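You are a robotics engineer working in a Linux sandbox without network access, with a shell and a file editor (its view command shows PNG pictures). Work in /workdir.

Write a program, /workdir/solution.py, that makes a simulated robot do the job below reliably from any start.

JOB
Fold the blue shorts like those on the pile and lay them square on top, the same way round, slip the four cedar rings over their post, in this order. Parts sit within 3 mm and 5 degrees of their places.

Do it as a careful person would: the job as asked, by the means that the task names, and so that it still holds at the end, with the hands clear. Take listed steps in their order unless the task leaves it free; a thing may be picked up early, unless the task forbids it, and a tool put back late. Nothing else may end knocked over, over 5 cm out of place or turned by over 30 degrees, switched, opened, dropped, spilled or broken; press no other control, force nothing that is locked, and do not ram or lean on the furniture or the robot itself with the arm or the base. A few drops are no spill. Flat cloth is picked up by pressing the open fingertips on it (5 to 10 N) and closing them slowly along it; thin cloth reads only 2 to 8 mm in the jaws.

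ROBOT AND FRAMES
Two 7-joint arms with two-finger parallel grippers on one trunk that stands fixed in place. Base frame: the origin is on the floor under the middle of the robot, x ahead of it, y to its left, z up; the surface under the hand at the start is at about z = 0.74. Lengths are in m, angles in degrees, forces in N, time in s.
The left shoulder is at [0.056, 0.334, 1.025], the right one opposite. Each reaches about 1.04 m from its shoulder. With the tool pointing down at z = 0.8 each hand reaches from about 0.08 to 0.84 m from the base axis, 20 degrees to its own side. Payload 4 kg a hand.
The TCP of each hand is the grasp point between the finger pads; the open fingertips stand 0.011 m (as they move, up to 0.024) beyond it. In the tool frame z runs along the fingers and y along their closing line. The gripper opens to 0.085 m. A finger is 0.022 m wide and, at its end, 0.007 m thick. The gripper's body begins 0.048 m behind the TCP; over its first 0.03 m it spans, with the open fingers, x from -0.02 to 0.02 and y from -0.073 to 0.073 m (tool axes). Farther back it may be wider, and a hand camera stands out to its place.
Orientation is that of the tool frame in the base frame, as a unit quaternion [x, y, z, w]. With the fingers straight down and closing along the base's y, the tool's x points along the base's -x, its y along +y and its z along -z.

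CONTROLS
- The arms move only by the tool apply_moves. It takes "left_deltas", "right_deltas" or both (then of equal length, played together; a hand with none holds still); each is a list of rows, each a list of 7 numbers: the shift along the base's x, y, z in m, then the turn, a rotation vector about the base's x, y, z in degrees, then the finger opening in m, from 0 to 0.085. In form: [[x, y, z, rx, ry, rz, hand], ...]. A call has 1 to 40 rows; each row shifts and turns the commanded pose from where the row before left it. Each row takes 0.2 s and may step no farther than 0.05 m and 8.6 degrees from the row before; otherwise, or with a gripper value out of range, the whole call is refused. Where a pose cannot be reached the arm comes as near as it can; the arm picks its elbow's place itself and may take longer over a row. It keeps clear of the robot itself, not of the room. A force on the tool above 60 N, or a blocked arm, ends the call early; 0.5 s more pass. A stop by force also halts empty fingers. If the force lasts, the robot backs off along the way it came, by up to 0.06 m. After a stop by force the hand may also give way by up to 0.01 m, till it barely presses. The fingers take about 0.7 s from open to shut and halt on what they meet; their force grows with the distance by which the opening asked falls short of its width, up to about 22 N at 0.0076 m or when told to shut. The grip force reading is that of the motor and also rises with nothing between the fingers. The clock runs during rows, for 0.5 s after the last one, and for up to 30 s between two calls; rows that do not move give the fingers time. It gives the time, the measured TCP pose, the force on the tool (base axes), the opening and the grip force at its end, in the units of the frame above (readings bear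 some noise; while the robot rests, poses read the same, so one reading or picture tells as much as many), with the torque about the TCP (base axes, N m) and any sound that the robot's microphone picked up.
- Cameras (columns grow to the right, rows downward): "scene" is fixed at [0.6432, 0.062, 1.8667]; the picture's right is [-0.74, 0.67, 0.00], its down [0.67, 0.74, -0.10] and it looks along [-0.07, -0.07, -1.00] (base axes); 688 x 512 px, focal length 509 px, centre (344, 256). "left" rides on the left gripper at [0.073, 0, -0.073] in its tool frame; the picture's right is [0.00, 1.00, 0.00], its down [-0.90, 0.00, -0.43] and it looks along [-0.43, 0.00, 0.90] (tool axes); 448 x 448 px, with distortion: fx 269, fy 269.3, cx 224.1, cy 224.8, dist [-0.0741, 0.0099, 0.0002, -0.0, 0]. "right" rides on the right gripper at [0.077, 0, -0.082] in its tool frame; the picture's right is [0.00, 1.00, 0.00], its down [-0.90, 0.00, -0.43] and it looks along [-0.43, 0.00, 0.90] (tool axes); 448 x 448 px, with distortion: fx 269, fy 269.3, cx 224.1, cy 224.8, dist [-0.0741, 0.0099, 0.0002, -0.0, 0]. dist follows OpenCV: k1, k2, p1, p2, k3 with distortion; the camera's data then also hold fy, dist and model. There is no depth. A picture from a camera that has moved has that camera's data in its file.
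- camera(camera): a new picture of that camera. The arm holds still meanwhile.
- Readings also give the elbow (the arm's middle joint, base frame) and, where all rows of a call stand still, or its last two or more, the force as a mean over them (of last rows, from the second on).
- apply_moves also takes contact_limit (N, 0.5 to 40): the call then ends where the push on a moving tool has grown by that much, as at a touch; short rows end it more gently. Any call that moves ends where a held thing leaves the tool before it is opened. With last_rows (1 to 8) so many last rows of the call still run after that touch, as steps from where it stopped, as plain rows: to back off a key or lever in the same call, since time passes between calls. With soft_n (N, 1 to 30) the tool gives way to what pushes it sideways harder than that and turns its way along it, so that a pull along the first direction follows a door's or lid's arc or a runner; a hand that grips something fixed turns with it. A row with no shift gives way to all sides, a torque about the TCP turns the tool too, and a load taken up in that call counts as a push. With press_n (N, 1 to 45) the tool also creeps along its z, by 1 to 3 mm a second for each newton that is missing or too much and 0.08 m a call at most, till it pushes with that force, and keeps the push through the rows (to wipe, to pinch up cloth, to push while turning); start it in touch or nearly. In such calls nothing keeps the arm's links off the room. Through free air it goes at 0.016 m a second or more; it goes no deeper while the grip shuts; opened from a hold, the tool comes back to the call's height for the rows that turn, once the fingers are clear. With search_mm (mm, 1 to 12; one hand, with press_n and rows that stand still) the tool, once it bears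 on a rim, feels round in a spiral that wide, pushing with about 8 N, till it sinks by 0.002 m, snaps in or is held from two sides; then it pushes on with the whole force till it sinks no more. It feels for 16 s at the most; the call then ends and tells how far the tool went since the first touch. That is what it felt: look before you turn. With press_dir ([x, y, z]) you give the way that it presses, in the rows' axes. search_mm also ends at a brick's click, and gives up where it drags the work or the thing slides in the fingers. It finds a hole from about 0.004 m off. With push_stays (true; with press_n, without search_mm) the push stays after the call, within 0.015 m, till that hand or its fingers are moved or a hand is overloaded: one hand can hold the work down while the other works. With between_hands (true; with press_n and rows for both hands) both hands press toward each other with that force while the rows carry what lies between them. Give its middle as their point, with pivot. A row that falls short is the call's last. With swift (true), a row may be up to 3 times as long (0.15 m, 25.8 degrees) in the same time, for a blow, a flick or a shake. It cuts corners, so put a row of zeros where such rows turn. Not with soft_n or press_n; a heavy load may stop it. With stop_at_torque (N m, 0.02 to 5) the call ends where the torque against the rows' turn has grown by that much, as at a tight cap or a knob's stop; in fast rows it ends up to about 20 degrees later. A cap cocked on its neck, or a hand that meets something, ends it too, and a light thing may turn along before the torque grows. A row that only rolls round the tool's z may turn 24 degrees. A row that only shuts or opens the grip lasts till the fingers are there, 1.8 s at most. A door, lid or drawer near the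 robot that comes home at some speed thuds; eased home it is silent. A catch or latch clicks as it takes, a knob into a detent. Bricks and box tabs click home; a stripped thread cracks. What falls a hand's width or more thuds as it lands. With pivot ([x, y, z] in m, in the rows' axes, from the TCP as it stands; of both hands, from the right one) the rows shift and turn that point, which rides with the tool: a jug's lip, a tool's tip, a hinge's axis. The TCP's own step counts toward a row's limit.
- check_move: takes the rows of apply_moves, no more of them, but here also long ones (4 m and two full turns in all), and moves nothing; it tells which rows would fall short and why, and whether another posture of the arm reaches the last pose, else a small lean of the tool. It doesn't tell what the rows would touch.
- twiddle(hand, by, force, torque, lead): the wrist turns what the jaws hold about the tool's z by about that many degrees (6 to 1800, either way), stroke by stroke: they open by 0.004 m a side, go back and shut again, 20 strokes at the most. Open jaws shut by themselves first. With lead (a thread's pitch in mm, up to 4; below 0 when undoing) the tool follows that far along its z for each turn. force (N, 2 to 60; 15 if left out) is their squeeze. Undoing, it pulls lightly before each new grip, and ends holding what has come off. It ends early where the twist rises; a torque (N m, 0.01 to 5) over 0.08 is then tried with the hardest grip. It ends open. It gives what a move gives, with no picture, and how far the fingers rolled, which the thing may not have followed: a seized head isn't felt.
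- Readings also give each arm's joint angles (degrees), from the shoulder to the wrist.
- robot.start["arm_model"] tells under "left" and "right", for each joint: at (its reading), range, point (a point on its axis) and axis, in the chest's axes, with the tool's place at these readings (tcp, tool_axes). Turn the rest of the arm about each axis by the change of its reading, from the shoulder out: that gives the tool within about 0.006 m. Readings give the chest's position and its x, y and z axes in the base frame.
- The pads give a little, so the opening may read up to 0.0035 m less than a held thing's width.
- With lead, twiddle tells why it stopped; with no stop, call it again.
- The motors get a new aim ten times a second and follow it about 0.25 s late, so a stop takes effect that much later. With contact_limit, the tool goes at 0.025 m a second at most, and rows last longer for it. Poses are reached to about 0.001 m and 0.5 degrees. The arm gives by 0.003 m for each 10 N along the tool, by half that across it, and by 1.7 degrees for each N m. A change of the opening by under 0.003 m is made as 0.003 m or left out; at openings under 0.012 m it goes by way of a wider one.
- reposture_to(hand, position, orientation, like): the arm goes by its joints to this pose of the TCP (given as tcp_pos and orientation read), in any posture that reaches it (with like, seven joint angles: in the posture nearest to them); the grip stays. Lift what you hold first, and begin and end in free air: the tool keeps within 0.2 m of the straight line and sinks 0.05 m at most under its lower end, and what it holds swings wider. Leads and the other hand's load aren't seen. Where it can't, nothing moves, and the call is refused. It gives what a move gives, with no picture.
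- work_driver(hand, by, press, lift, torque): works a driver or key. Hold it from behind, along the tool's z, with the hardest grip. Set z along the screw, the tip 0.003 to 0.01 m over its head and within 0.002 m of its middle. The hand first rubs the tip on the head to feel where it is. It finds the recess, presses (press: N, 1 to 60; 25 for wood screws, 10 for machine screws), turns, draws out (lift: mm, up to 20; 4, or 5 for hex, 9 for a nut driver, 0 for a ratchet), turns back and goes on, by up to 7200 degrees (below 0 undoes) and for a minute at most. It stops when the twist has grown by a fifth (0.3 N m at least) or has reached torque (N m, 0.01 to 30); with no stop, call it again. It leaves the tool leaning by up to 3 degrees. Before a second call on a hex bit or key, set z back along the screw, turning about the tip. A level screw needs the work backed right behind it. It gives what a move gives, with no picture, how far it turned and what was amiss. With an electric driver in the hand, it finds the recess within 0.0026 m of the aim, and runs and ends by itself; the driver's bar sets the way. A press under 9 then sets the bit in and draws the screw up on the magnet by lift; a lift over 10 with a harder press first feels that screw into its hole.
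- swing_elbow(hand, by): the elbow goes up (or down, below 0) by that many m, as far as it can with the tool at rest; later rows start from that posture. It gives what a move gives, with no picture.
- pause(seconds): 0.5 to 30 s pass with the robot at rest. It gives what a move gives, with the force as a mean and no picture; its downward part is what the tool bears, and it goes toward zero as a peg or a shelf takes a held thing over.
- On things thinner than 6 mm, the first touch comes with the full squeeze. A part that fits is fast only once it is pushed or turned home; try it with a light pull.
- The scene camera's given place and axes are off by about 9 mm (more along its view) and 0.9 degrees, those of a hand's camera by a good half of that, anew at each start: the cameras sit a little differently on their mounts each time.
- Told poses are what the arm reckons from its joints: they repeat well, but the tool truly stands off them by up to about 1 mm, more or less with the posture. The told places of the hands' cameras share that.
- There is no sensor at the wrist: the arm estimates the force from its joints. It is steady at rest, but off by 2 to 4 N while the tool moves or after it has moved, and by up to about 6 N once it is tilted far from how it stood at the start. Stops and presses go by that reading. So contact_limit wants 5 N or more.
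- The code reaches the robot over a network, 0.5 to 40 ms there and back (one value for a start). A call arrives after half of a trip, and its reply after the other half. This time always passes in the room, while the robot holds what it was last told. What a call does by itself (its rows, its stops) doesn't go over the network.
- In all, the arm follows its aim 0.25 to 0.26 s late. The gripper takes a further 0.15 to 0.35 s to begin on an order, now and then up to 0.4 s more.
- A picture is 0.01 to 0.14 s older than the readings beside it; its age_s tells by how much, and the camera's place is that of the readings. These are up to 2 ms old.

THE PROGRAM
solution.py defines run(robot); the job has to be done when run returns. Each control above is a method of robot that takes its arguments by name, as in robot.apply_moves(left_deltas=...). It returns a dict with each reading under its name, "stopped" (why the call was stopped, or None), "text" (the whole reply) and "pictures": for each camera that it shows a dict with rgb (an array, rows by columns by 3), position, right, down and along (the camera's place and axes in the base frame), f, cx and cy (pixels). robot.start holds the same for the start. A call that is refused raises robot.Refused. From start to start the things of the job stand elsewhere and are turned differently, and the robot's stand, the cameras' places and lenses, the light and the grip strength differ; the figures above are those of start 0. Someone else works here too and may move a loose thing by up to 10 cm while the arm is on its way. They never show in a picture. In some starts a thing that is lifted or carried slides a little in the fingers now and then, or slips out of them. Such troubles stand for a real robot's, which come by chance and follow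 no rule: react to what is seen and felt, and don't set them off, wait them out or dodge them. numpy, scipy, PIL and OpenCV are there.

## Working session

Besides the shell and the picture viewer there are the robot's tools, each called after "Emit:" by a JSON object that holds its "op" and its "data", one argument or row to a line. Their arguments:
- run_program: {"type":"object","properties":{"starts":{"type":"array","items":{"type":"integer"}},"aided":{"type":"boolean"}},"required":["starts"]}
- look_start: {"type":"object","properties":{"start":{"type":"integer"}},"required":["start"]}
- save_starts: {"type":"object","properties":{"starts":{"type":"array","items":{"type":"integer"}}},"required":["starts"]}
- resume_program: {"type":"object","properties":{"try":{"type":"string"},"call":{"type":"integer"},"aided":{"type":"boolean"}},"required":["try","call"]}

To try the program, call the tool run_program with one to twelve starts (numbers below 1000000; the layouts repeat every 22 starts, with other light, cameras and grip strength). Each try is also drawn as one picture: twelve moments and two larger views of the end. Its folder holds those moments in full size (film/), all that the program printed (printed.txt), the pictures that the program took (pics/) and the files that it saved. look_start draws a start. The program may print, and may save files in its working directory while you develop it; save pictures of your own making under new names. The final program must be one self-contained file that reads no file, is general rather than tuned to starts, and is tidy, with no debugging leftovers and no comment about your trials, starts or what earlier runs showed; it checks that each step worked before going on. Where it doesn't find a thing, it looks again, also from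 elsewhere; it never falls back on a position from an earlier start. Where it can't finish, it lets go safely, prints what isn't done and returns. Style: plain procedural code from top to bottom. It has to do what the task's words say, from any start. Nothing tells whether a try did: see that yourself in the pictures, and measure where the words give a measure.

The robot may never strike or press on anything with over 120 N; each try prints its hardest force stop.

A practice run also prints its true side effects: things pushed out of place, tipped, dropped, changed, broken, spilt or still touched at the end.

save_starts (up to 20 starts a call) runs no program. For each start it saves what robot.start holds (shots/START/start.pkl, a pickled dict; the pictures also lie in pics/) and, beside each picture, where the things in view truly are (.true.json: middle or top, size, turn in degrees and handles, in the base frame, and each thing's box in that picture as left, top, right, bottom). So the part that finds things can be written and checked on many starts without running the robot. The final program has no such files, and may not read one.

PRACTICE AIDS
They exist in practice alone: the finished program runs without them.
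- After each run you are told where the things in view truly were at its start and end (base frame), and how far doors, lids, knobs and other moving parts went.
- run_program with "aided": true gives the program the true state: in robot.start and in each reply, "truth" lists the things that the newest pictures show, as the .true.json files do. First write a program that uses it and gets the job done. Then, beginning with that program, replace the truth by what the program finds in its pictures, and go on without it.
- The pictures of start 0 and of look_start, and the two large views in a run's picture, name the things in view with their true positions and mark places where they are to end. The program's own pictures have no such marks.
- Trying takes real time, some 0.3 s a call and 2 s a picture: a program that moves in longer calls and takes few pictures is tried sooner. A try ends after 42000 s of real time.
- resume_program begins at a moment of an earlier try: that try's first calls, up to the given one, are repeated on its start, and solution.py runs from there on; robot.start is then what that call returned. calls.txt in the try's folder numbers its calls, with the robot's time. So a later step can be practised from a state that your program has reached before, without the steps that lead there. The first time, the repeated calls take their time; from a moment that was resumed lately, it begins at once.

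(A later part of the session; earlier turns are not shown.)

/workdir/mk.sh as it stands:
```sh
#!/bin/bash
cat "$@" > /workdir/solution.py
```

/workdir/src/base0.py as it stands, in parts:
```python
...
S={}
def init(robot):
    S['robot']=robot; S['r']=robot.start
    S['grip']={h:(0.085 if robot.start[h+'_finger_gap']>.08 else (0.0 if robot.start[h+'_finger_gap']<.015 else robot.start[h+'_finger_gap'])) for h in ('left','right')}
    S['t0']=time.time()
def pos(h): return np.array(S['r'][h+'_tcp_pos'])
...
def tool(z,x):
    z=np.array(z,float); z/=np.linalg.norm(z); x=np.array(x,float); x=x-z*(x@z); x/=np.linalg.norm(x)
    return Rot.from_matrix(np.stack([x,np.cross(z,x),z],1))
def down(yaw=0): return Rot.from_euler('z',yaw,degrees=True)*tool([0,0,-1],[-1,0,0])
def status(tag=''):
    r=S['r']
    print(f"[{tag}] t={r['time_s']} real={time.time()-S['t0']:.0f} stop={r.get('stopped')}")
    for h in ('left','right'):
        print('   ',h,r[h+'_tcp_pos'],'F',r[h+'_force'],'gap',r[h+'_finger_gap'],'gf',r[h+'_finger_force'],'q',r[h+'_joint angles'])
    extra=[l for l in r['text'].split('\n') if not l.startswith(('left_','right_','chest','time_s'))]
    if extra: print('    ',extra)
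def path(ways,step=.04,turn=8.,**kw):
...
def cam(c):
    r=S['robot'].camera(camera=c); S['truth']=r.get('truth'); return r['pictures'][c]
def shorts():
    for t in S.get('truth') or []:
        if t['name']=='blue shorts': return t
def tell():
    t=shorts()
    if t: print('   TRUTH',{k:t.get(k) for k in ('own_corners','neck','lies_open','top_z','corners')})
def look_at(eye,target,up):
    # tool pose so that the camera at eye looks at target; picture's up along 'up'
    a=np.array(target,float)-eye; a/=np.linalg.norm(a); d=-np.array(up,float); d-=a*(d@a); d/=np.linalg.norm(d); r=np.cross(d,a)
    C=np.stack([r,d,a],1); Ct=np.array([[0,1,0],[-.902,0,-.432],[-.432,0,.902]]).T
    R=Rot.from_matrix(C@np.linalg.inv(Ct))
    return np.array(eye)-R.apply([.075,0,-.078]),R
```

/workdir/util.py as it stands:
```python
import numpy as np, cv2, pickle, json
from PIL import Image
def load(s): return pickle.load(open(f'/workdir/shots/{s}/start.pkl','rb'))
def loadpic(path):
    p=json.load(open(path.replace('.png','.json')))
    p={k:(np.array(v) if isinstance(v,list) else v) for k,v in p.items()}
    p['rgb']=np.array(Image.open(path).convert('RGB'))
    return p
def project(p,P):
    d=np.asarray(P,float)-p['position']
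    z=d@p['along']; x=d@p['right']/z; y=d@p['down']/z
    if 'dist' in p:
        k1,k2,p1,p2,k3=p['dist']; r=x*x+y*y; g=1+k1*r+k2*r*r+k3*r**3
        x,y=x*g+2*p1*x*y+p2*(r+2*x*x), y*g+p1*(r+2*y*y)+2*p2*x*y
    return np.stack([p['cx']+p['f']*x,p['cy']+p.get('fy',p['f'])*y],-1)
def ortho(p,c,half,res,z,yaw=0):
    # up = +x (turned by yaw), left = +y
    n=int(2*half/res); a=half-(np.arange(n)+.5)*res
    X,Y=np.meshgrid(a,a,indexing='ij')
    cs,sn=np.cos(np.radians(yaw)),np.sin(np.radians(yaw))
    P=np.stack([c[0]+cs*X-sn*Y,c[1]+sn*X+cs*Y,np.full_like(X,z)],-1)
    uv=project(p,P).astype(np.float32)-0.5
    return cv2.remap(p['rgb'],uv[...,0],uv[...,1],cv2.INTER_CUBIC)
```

View /workdir/v/a.png

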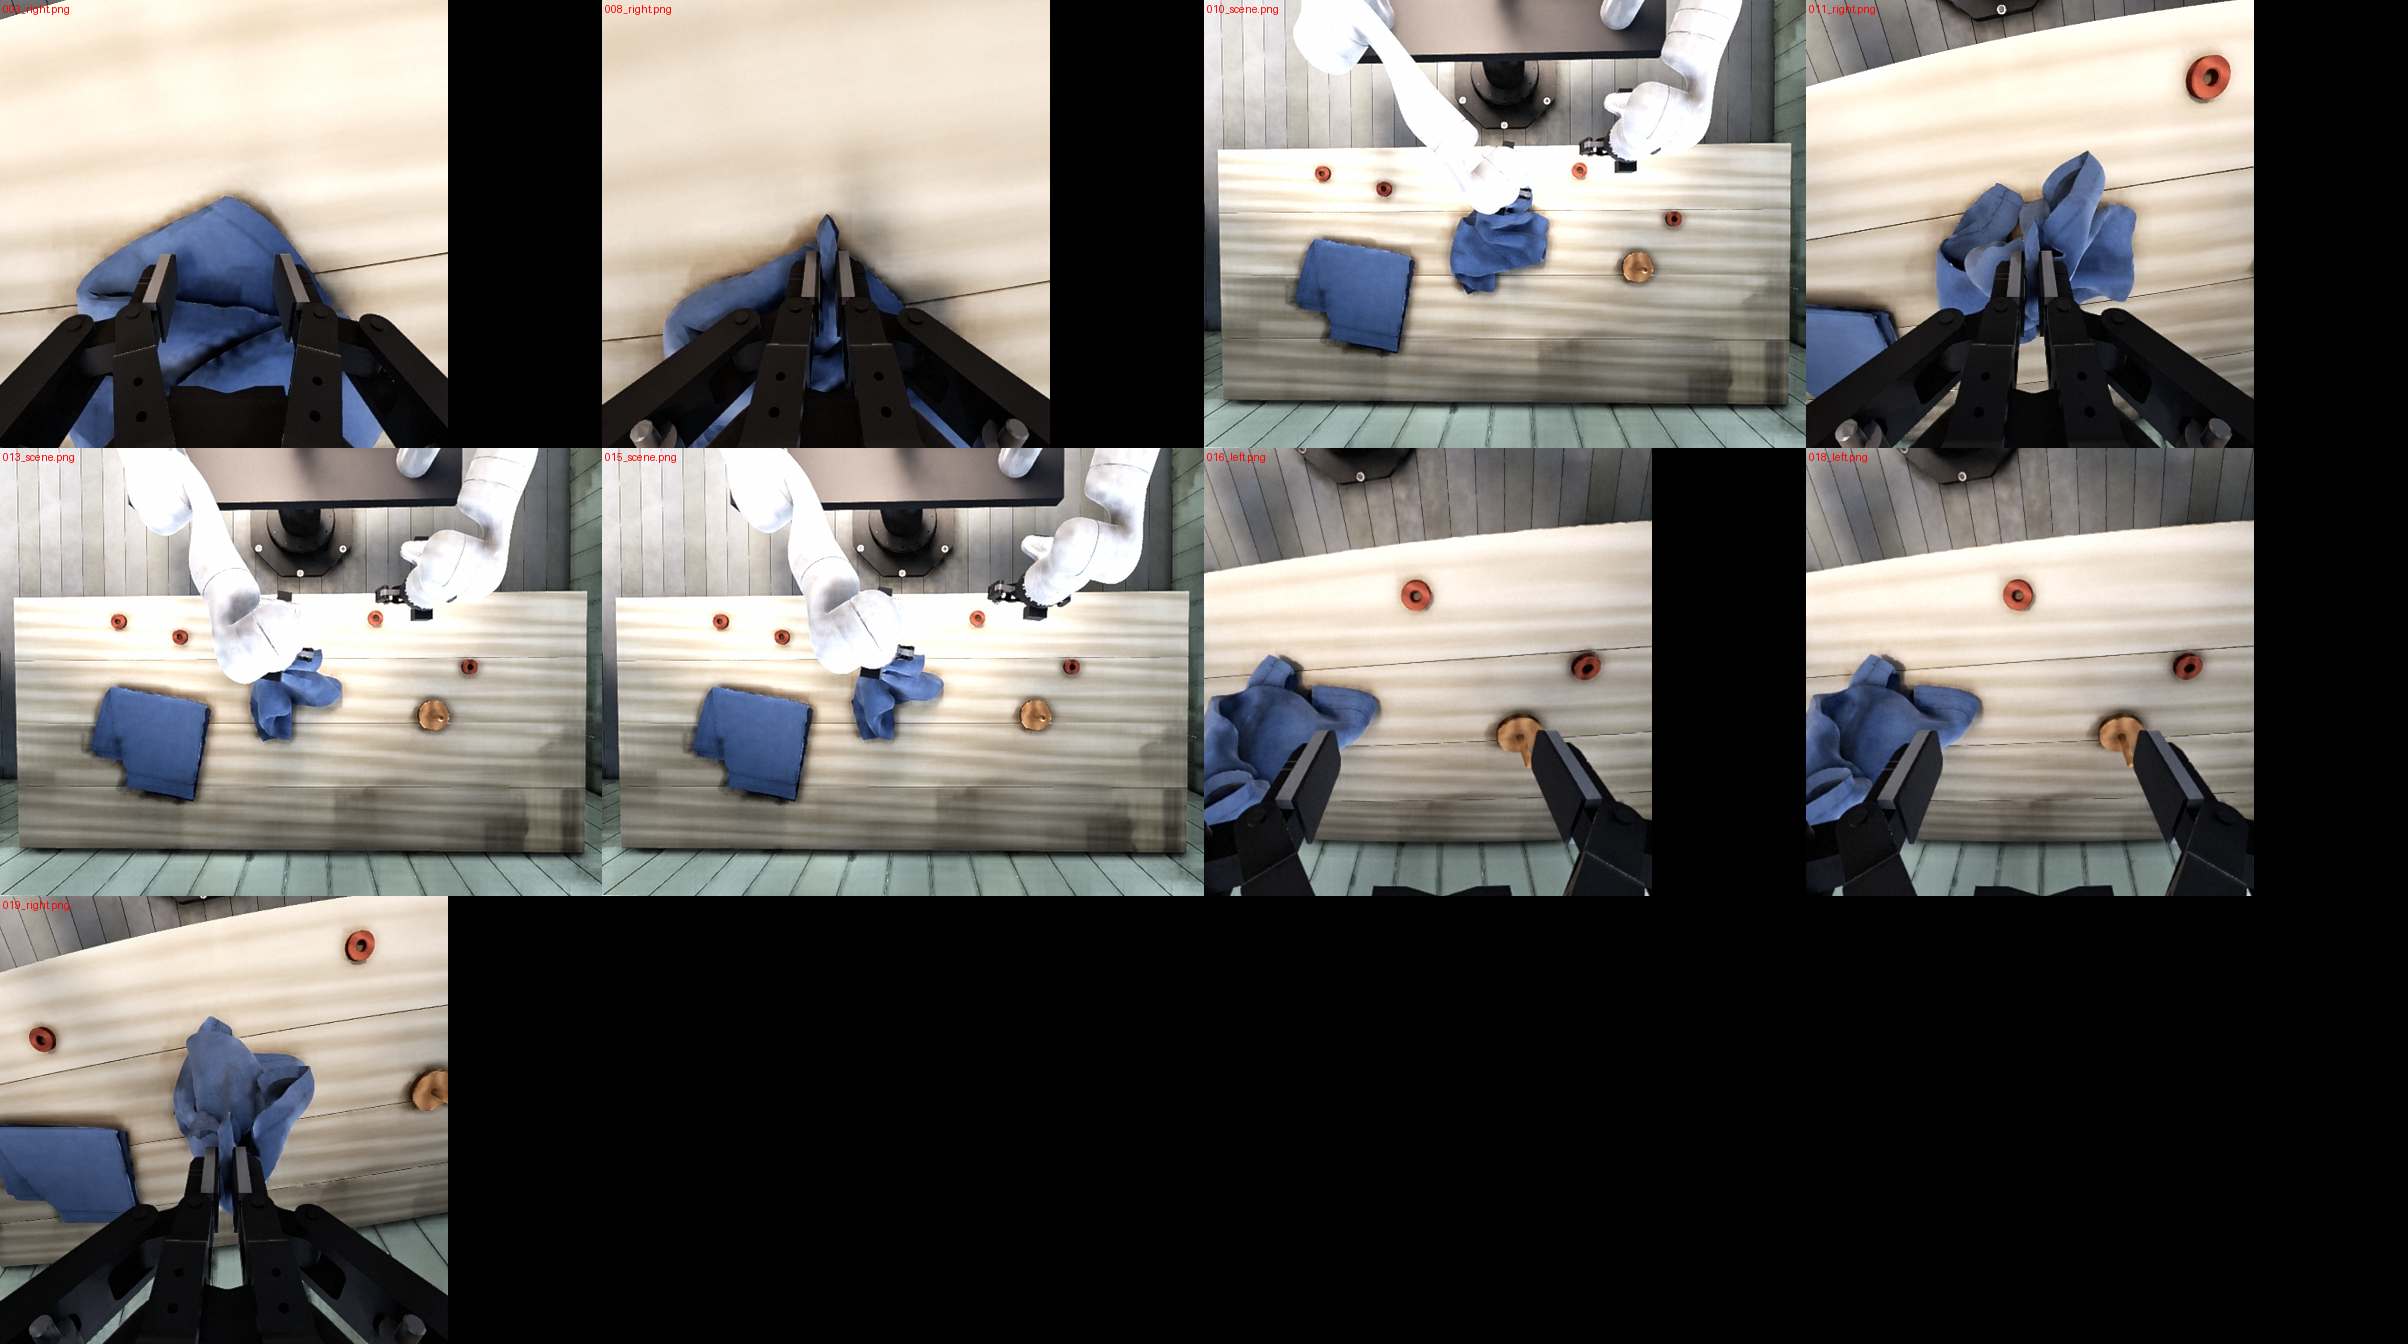

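```bash
cd /workdir; cat > lay.py <<'E'
from util import *
res=.004; half=1.3
tiles=[]
for s in range(22):
    d=load(s)['pictures']
    c=[0.0,0]
    im=None
    for cam in ('left','right','scene'):
        p=d[cam]; n=int(2*half/res); a=half-(np.arange(n)+.5)*res
        X,Y=np.meshgrid(a,a,indexing='ij'); P=np.stack([X,Y,np.full_like(X,.745)],-1)
        dd=P-p['position']; ok=(dd@p['along'])>0.55*np.linalg.norm(dd,axis=-1)
        o=ortho(p,c,half,res,.745); o[~ok]=0
        if im is None: im=o
        else:
            m=o.max(-1)>45; im[m]=o[m]
    im=np.ascontiguousarray(im)
    px=lambda x,y:(int((half-y)/res),int((half-x)/res))
    for sy,col in ((.334,(255,0,0)),(-.334,(0,200,0))):
        for r in (.73,.92): cv2.circle(im,px(.056,sy),int(r/res),col,1)
        cv2.circle(im,px(.056,sy),4,col,-1)
    cv2.putText(im,str(s),(20,30),0,1,(255,255,0),2)
    tiles.append(im[:360,25:-25])
tiles+= [tiles[0]*0]*2
for g in range(2):
    Image.fromarray(np.vstack([np.hstack(tiles[g*12+3*r:g*12+3*r+3]) for r in range(4)])).save(f'v/lay{g}.png')
E
python3 lay.py
```

```text
/workdir/util.py:22: RuntimeWarning: overflow encountered in cast
  uv=project(p,P).astype(np.float32)-0.5
```

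View /workdir/v/lay0.png

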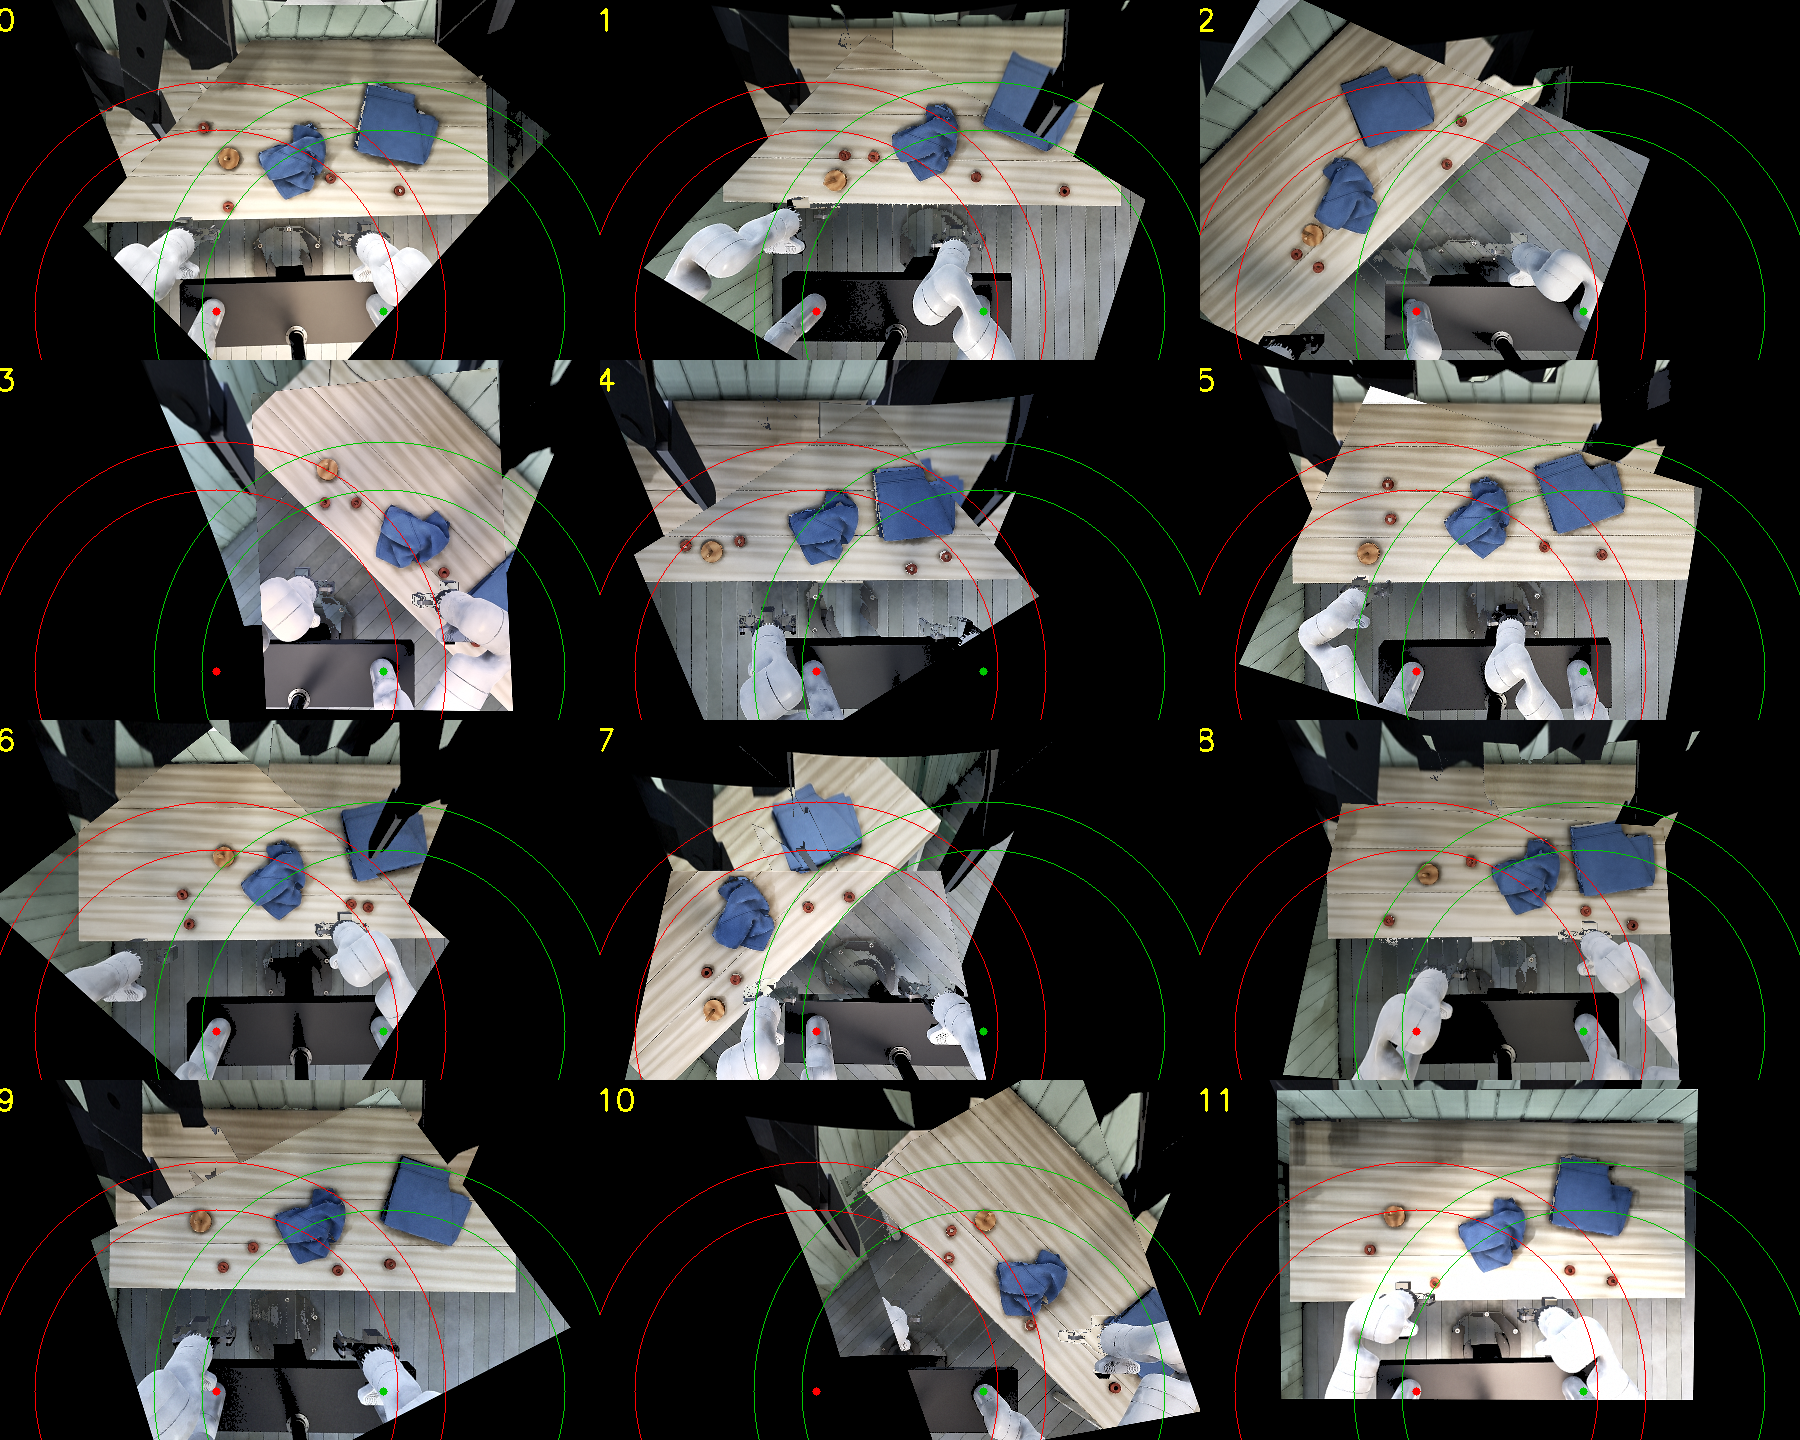

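View /workdir/v/lay1.png

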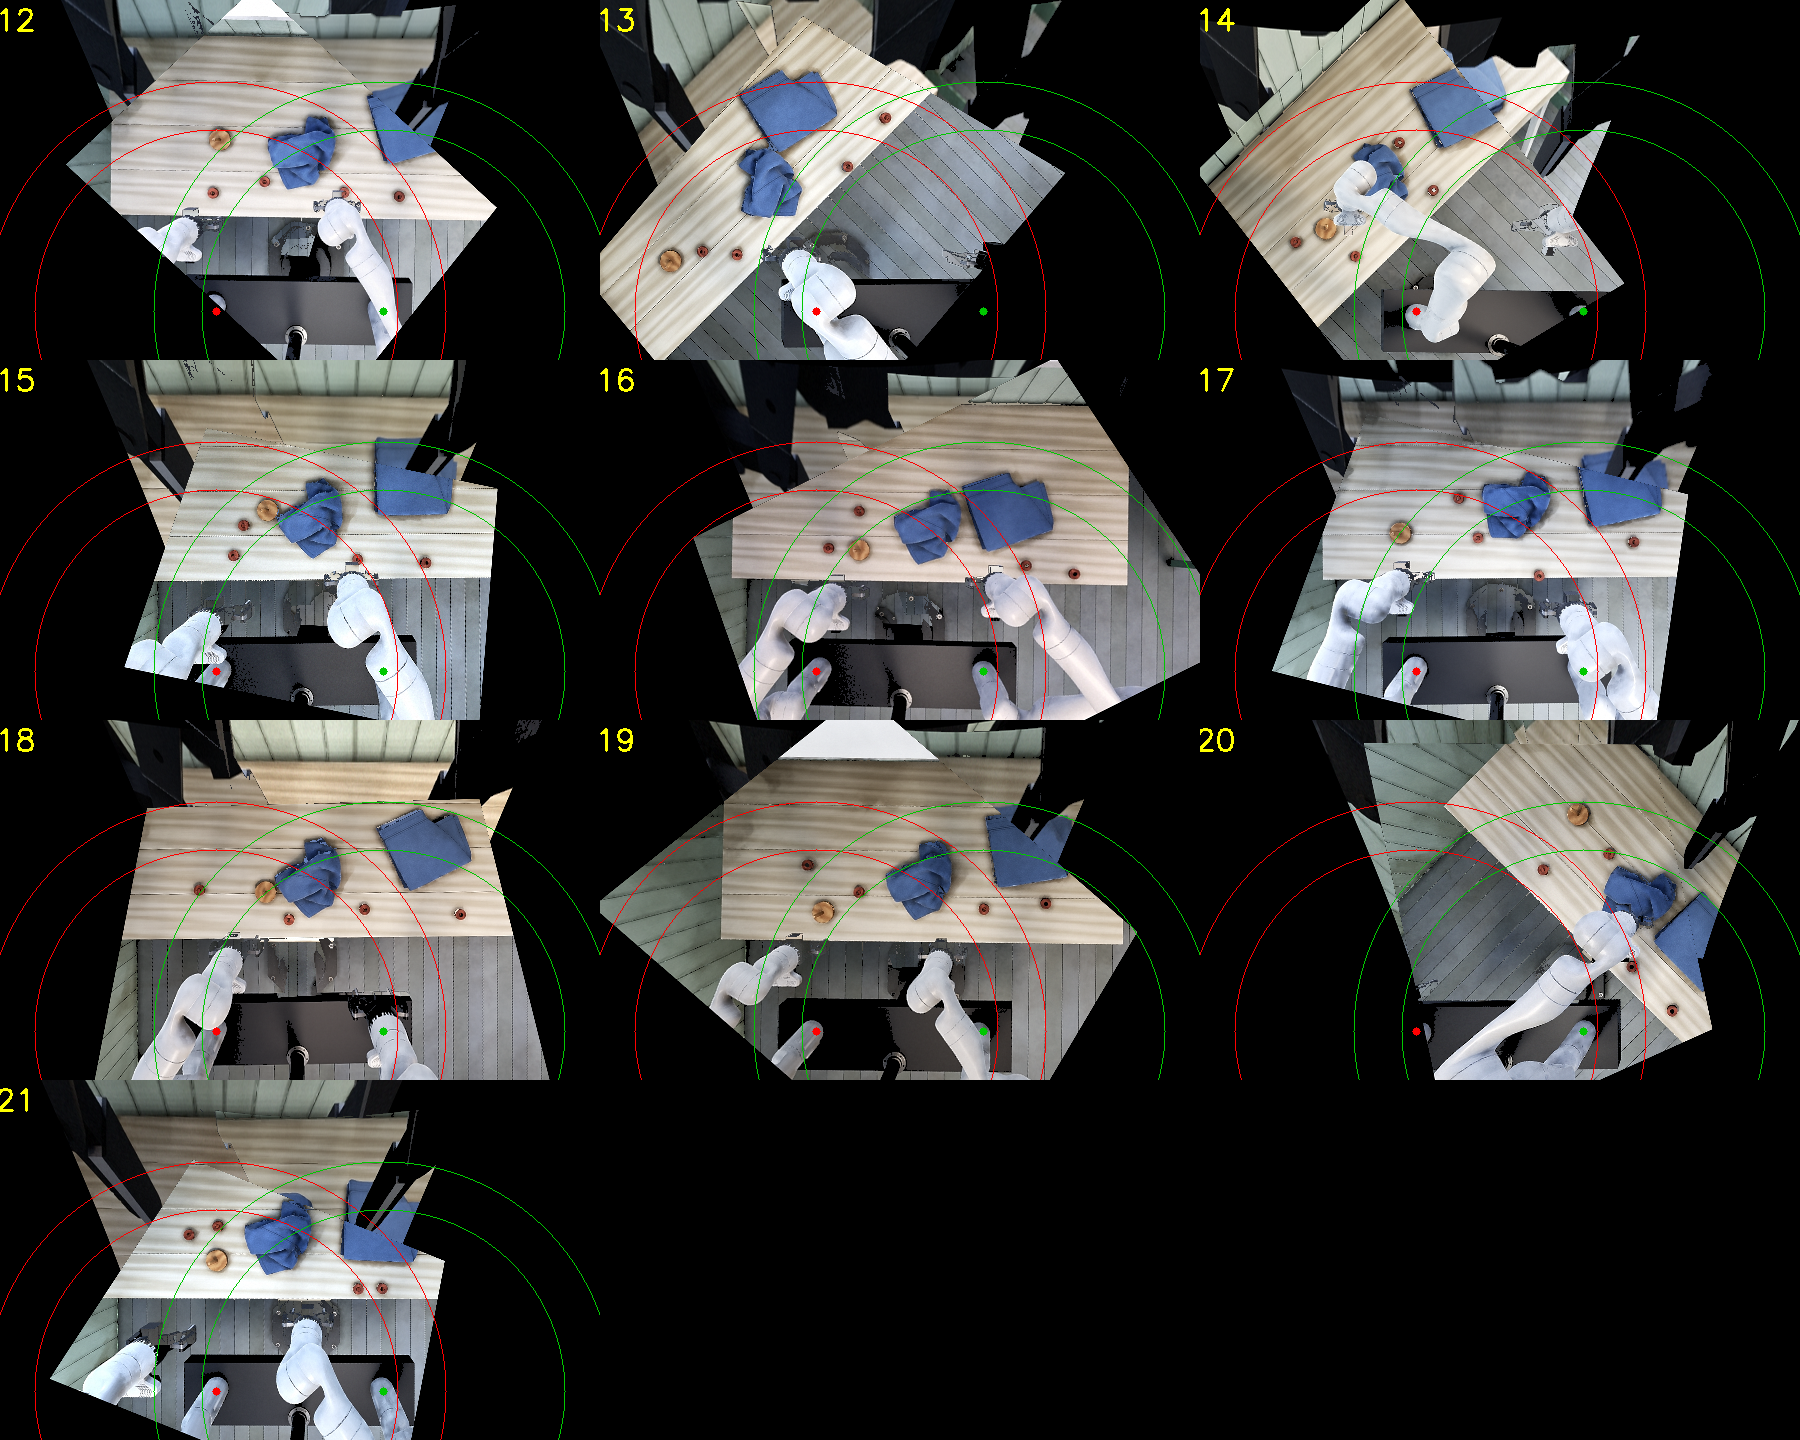

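```bash
cd /workdir; cat > src/base1.py <<'E'
SH={'left':np.array([.056,.334,1.025]),'right':np.array([.059,-.335,1.025])}
UP,FORE,HAND=.4208,.3143,.3095
ZT=.74
def unit(v): v=np.array(v,float); return v/np.linalg.norm(v)
def margin(h,p,z):
    w=np.array(p)-HAND*z-SH[h]; d=np.linalg.norm(w)
    if d>UP+FORE-.012: return (UP+FORE-.012-d)*300
    u=w/d; n=unit(np.array([0,0,1.])-u*u[2]); a=(UP*UP-FORE*FORE+d*d)/(2*d)
    if abs(a)>UP: return -50
    el=a*u+np.sqrt(UP*UP-a*a)*n; f=unit(w-el)
    return min(110-np.degrees(np.arccos(np.clip(f@z,-1,1))),(UP+FORE-.012-d)*300+1e-3, (d-.29)*300)
def nat(h,p,close=None,pmin=0,flat=True):
    """tool pose at p: least pitch that reaches; close = heading (deg) of closing line (kept level)"""
    e=np.array(p)-SH[h]; e[2]=0; e=unit(e)
    if close is not None:
        t=np.array([np.sin(np.radians(close)),-np.cos(np.radians(close)),0.]); t=t if t@e>=0 else -t
    else: t=e
    best=None
    for pit in np.arange(pmin,121,2.):
        z=t*np.sin(np.radians(pit))-np.array([0,0,np.cos(np.radians(pit))])
        m=margin(h,p,z)
        if best is None or m>best[0]: best=(m,pit,z)
        if m>0: break
    m,pit,z=best
    if m<0: print('   !! out of reach',h,np.round(p,3),m)
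    return tool(z,t*np.cos(np.radians(pit))+np.array([0,0,np.sin(np.radians(pit))]))
def ext(g): return .024-.93*(.057-np.sqrt(.057**2-(g/2-.005)**2))
def tipdrop(R,g):
    m=R.as_matrix(); return -m[2,2]*ext(g)+abs(m[2,0])*.010
def tipshift(R,g):
    m=R.as_matrix(); v=m[:,2]*ext(g)-m[:,0]*.010*np.clip(m[2,0]*4,-1,1); v[2]=0; return v
def flip():
    # turn both hands so that the cameras are on the far side
    w={}
    for h,s in (('left',1),('right',-1)):
        p=pos(h); q=p.copy(); q[2]=1.0
        w[h]=[(p+(q-p)*k/3,down(s*55*k),None) for k in (1,2,3)]
    path(w,turn=25,swift=True)
def pinch(spec,op=.05,depth=.001,n=5,hover=.05):
    # spec: {hand:(xy,close_heading[,z])}
    A,B,C={}, {}, {}
    for h,sp in spec.items():
        xy,cl=sp[:2]; zz=sp[2] if len(sp)>2 else ZT
        R=nat(h,[xy[0],xy[1],zz+.02+hover],cl,pmin=sp[3] if len(sp)>3 else 0)
        p=np.array([xy[0],xy[1],zz+depth])-tipshift(R,0.01)
        A[h]=[(p+[0,0,hover+tipdrop(R,op)],R,op)]
        B[h]=[(p+[0,0,.008+tipdrop(R,op)],R,op,2),(p+[0,0,tipdrop(R,op)],R,op,1)]
        C[h]=[(p+[0,0,tipdrop(R,op*(1-k/n))],R,op*(1-k/n)) for k in range(1,n+1)]+[(None,None,0,2)]
    path(A); path(B); status('pressed'); path(C); status('pinched')
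def line(h,a,b,close,n=4,pmin=0):
    return [(np.array(a)+(np.array(b)-np.array(a))*k/n,nat(h,np.array(a)+(np.array(b)-np.array(a))*k/n,close,pmin)) for k in range(1,n+1)]
def which():
    import os
    return os.getcwd()
E
cat > src/e2.py <<'E'
def run(robot):
    init(robot); cam('scene'); t=shorts(); tell()
    x0=round(robot.start['left_tcp_pos'][0],4)
    m=np.array(t['centre']); C=np.array(t['corners'])
    def inward(c,d):
        u=m-c; u[2]=0; return (c+unit(u)*d)[:2]
    flip(); status('flip')
    if x0==0.4824:   # 11
        pinch({'left':(inward(C[0],.025),70),'right':(inward(C[2],.025),110)})
        cam('left');cam('right')
        path({'left':line('left',pos('left'),[.72,.14,1.28],90),'right':line('right',pos('right'),[.72,-.14,1.28],90)}); status('up')
        cam('scene');tell();cam('left');cam('right')
        path({'left':line('left',pos('left'),[.92,.16,1.20],90,2),'right':line('right',pos('right'),[.92,-.16,1.20],90,2)}); status('out')
        cam('scene');tell()
        path({'left':line('left',pos('left'),[.48,.16,.79],90),'right':line('right',pos('right'),[.48,-.16,.79],90)}); status('laid')
        path({h:[(None,None,.06,3),(pos(h)+[-.03,0,.05],),(np.array([.40,s*.38,1.0]),)] for h,s in (('left',1),('right',-1))}); status('away')
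        cam('scene');tell()
    else:
        pinch({'right':(inward(C[0],.025),90)})
        P,R=look_at(np.array([.55,.55,1.0]),[.65,0,1.05],[0,0,1])
        path({'right':line('right',pos('right'),[.65,0,1.45],None),'left':[(pos('left')+(P-pos('left'))*k/4,R if k==4 else None) for k in (1,2,3,4)]}); status('up')
        cam('scene');tell();cam('left');cam('right')
        S['r']=robot.pause(seconds=1);cam('left');tell()
E
./mk.sh src/base0.py src/base1.py src/e2.py
```

```text
(no output)
```

Emit:
{"op": "run_program", "data": {
  "starts": [11,9],
  "aided": true
}}

```text
start 11: the program ran to its end; ended at 27 s after 16 calls; force stops 0; side effects: none; picture: runs/006_start11/film.png
truly, at the start (base frame, m): blue shorts middle [0.687, -0.011, 0.766], its own corners (two of the hem, then the upper outer ends) [[0.717, 0.064, 0.741], [0.719, -0.112, 0.741], [0.683, 0.0, 0.761], [0.713, 0.009, 0.768]], the middle of its top edge [0.73, 0.059, 0.764], 21% lying open; ring post middle [0.757, 0.383, 0.782], turned -147.0 degrees; cedar ring middle [0.489, 0.225, 0.747], turned -121.0 degrees; cedar ring middle [0.625, 0.481, 0.747], turned -3.0 degrees; cedar ring middle [0.537, -0.319, 0.747], turned -75.0 degrees; cedar ring middle [0.492, -0.492, 0.747], turned 117.0 degrees
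truly, at the end (base frame, m): blue shorts middle [0.597, -0.03, 0.752], its own corners (two of the hem, then the upper outer ends) [[0.617, 0.232, 0.741], [0.539, -0.255, 0.744], [0.563, -0.226, 0.761], [0.866, -0.039, 0.753]], the middle of its top edge [0.719, -0.147, 0.742], 57% lying open; ring post middle [0.757, 0.383, 0.782], turned -147.0 degrees; cedar ring middle [0.489, 0.225, 0.747], turned -121.0 degrees; cedar ring middle [0.625, 0.481, 0.747], turned -3.0 degrees; cedar ring middle [0.537, -0.319, 0.747], turned -75.0 degrees; cedar ring middle [0.492, -0.492, 0.747], turned 117.0 degrees
op=None
    left [0.7172, 0.1416, 1.2734] F [-0.3, -0.2, -1.0] gap 0.0076 gf 18.4 q [42.1, 38.1, 71.7, 34.1, -42.5, 85.4, -2.5]
    right [0.7191, -0.1437, 1.2692] F [-2.1, 0.2, -1.2] gap 0.0072 gf 19.6 q [42.0, 38.0, 70.1, 34.8, -41.0, 84.5, -2.5]
     ["left joints allow a turn about the tool's z of: [180.0, -170.0]", "right joints allow a turn about the tool's z of: [170.0, -180.0]"]
   TRUTH {'own_corners': [[0.744, 0.209, 1.122], [0.78, -0.14, 1.103], [0.72, -0.137, 1.051], [0.787, 0.018, 0.867]], 'neck': [0.71, -0.052, 0.988], 'lies_open': 0.16, 'top_z': 1.28, 'corners': [[0.67, -0.154, 1.188], [0.786, -0.161, 1.1], [0.772, 0.207, 1.143], [0.748, 0.217, 1.131]]}
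[out] t=18.1 real=366 stop=None
    left [0.9201, 0.1599, 1.2013] F [0.1, 0.8, -0.7] gap 0.0076 gf 18.2 q [28.6, 54.9, 67.4, 27.0, -52.3, 55.6, -2.3]
    right [0.92, -0.1602, 1.2006] F [-2.3, 0.1, -0.7] gap 0.0072 gf 19.4 q [28.6, 54.7, 66.7, 27.4, -51.8, 55.3, -1.7]
     ["left joints allow a turn about the tool's z of: [180.0, -170.0]", "right joints allow a turn about the tool's z of: [170.0, -180.0]"]
   TRUTH {'own_corners': [[0.965, 0.231, 1.062], [1.003, -0.168, 1.041], [0.953, -0.129, 0.984], [1.02, 0.031, 0.809]], 'neck': [0.935, -0.082, 0.914], 'lies_open': 0.17, 'top_z': 1.214, 'corners': [[0.887, -0.164, 1.138], [1.002, -0.189, 1.039], [0.991, 0.226, 1.085], [0.968, 0.237, 1.086]]}
[laid] t=22.8 real=445 stop=None
    left [0.4817, 0.1601, 0.7894] F [-0.5, 1.1, -0.4] gap 0.0072 gf 17.3 q [52.3, 47.1, 48.3, 105.7, -46.8, 49.0, 19.8]
    right [0.4801, -0.1601, 0.7896] F [0.9, 0.0, 1.6] gap 0.0072 gf 19.2 q [57.3, 51.7, 58.1, 105.7, -54.0, 55.5, 25.5]
     ["left joints allow a turn about the tool's z of: [250.0, 0.0]", "right joints allow a turn about the tool's z of: [20.0, -250.0]"]
[away] t=27.2 real=519 stop=None
    left [0.3995, 0.3795, 0.9994] F [-0.4, -0.5, -0.7] gap 0.0604 gf 0.1 q [49.1, 14.5, 71.6, 108.5, -15.3, 67.7, 28.0]
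    right [0.4003, -0.3788, 0.9984] F [-1.0, -0.6, 0.2] gap 0.06 gf 0.0 q [54.7, 20.9, 83.8, 108.6, -22.1, 70.5, 36.3]
     ["left joints allow a turn about the tool's z of: [160.0, -260.0]", "right joints allow a turn about the tool's z of: [260.0, -160.0]"]
   TRUTH {'own_corners': [[0.617, 0.232, 0.741], [0.539, -0.255, 0.744], [0.563, -0.226, 0.761], [0.866, -0.039, 0.753]], 'neck': [0.719, -0.147, 0.742], 'lies_open': 0.57, 'top_z': 0.807, 'corners': [[0.454, 0.165, 0.756], [0.536, -0.268, 0.743], [0.869, -0.036, 0.744], [0.602, 0.254, 0.755]]}

start 9: the program ran to its end; ended at 23 s after 11 calls; force stops 0; side effects: garden shorts is still touched; picture: runs/006_start9/film.png
truly, at the start (base frame, m): blue shorts middle [0.729, -0.045, 0.766], its own corners (two of the hem, then the upper outer ends) [[0.761, 0.029, 0.741], [0.757, -0.147, 0.741], [0.725, -0.034, 0.761], [0.755, -0.026, 0.768]], the middle of its top edge [0.774, 0.024, 0.764], 21% lying open; ring post middle [0.737, 0.387, 0.782], turned -162.0 degrees; cedar ring middle [0.557, 0.298, 0.747], turned -118.0 degrees; cedar ring middle [0.636, 0.181, 0.747], turned -151.0 degrees; cedar ring middle [0.577, -0.354, 0.747], turned 61.0 degrees; cedar ring middle [0.55, -0.151, 0.747], turned 99.0 degrees
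truly, at the end (base frame, m): blue shorts middle [0.688, 0.018, 1.151], its own corners (two of the hem, then the upper outer ends) [[0.643, 0.095, 1.317], [0.596, 0.014, 0.93], [0.647, 0.064, 0.928], [0.735, 0.057, 1.025]], the middle of its top edge [0.741, -0.02, 1.002], 12% lying open; ring post middle [0.737, 0.387, 0.782], turned -162.0 degrees; cedar ring middle [0.557, 0.298, 0.747], turned -118.0 degrees; cedar ring middle [0.636, 0.181, 0.747], turned -151.0 degrees; cedar ring middle [0.577, -0.354, 0.747], turned 61.0 degrees; cedar ring middle [0.55, -0.151, 0.747], turned 99.0 degrees
   TRUTH {'own_corners': [[0.761, 0.029, 0.741], [0.757, -0.147, 0.741], [0.725, -0.034, 0.761], [0.755, -0.026, 0.768]], 'neck': [0.774, 0.024, 0.764], 'lies_open': 0.21, 'top_z': 0.82, 'corners': [[0.572, 0.002, 0.751], [0.689, -0.154, 0.771], [0.872, -0.126, 0.745], [0.768, 0.095, 0.75]]}
[flip] t=3.1 real=7 stop=None
    left [0.4689, 0.2732, 1.0] F [-2.7, -1.6, -0.9] gap 0.0853 gf 0.0 q [148.7, -22.0, 129.8, 96.7, 17.7, 69.5, -8.2]
    right [0.4448, -0.1151, 1.0] F [1.4, -1.4, 0.1] gap 0.0853 gf 0.1 q [73.6, 33.4, 72.5, 91.8, -32.2, 78.8, 17.6]
     ["left joints allow a turn about the tool's z of: [230.0, -180.0]", "right joints allow a turn about the tool's z of: [220.0, -180.0]"]
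[pressed] t=6.2 real=20 stop=None
    left [0.469, 0.2735, 1.0001] F [-1.9, -1.5, -0.9] gap 0.0853 gf 0.1 q [148.6, -22.0, 129.7, 96.7, 17.8, 69.5, -8.0]
    right [0.5967, -0.0061, 0.7648] F [-1.3, -1.8, 4.2] gap 0.0504 gf 1.5 q [54.0, 68.4, 56.9, 64.9, -54.9, 72.1, -0.8]
     ["right joints allow a turn about the tool's z of: [180.0, -230.0]"]
[pinched] t=13.9 real=209 stop=None
    left [0.469, 0.2735, 1.0001] F [-2.0, -1.7, -0.9] gap 0.0853 gf 0.1 q [148.6, -22.0, 129.7, 96.7, 17.8, 69.5, -8.0]
    right [0.5975, -0.0058, 0.7686] F [0.8, -2.2, 9.4] gap 0.0065 gf 16.8 q [54.2, 68.0, 57.0, 65.1, -54.7, 71.9, -1.2]
     ["right joints allow a turn about the tool's z of: [180.0, -230.0]"]
[up] t=20.9 real=358 stop=None
    left [0.5705, 0.4453, 0.9756] F [1.8, -1.7, 1.2] gap 0.0853 gf 0.1 q [111.5, -117.0, 82.3, 64.4, -3.5, 87.5, 97.0]
    right [0.6475, 0.0008, 1.4433] F [-0.9, -2.1, -2.9] gap 0.005 gf 30.9 q [48.5, 27.7, 64.3, 27.3, -49.3, 78.1, 11.4]
     ["left joints allow a turn about the tool's z of: [90.0, -310.0]", "right joints allow a turn about the tool's z of: [190.0, -170.0]"]
   TRUTH {'own_corners': [[0.639, 0.096, 1.319], [0.576, 0.02, 0.934], [0.627, 0.071, 0.931], [0.719, 0.07, 1.026]], 'neck': [0.728, -0.009, 1.0], 'lies_open': 0.12, 'top_z': 1.455, 'corners': [[0.564, 0.019, 0.946], [0.676, -0.091, 0.989], [0.806, -0.003, 1.054], [0.684, 0.115, 1.099]]}
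   TRUTH {'own_corners': [[0.643, 0.095, 1.317], [0.595, 0.015, 0.93], [0.647, 0.065, 0.928], [0.735, 0.057, 1.025]], 'neck': [0.74, -0.019, 1.002], 'lies_open': 0.12, 'top_z': 1.455, 'corners': [[0.582, 0.015, 0.942], [0.688, -0.099, 0.991], [0.816, -0.021, 1.059], [0.686, 0.107, 1.309]]}
```

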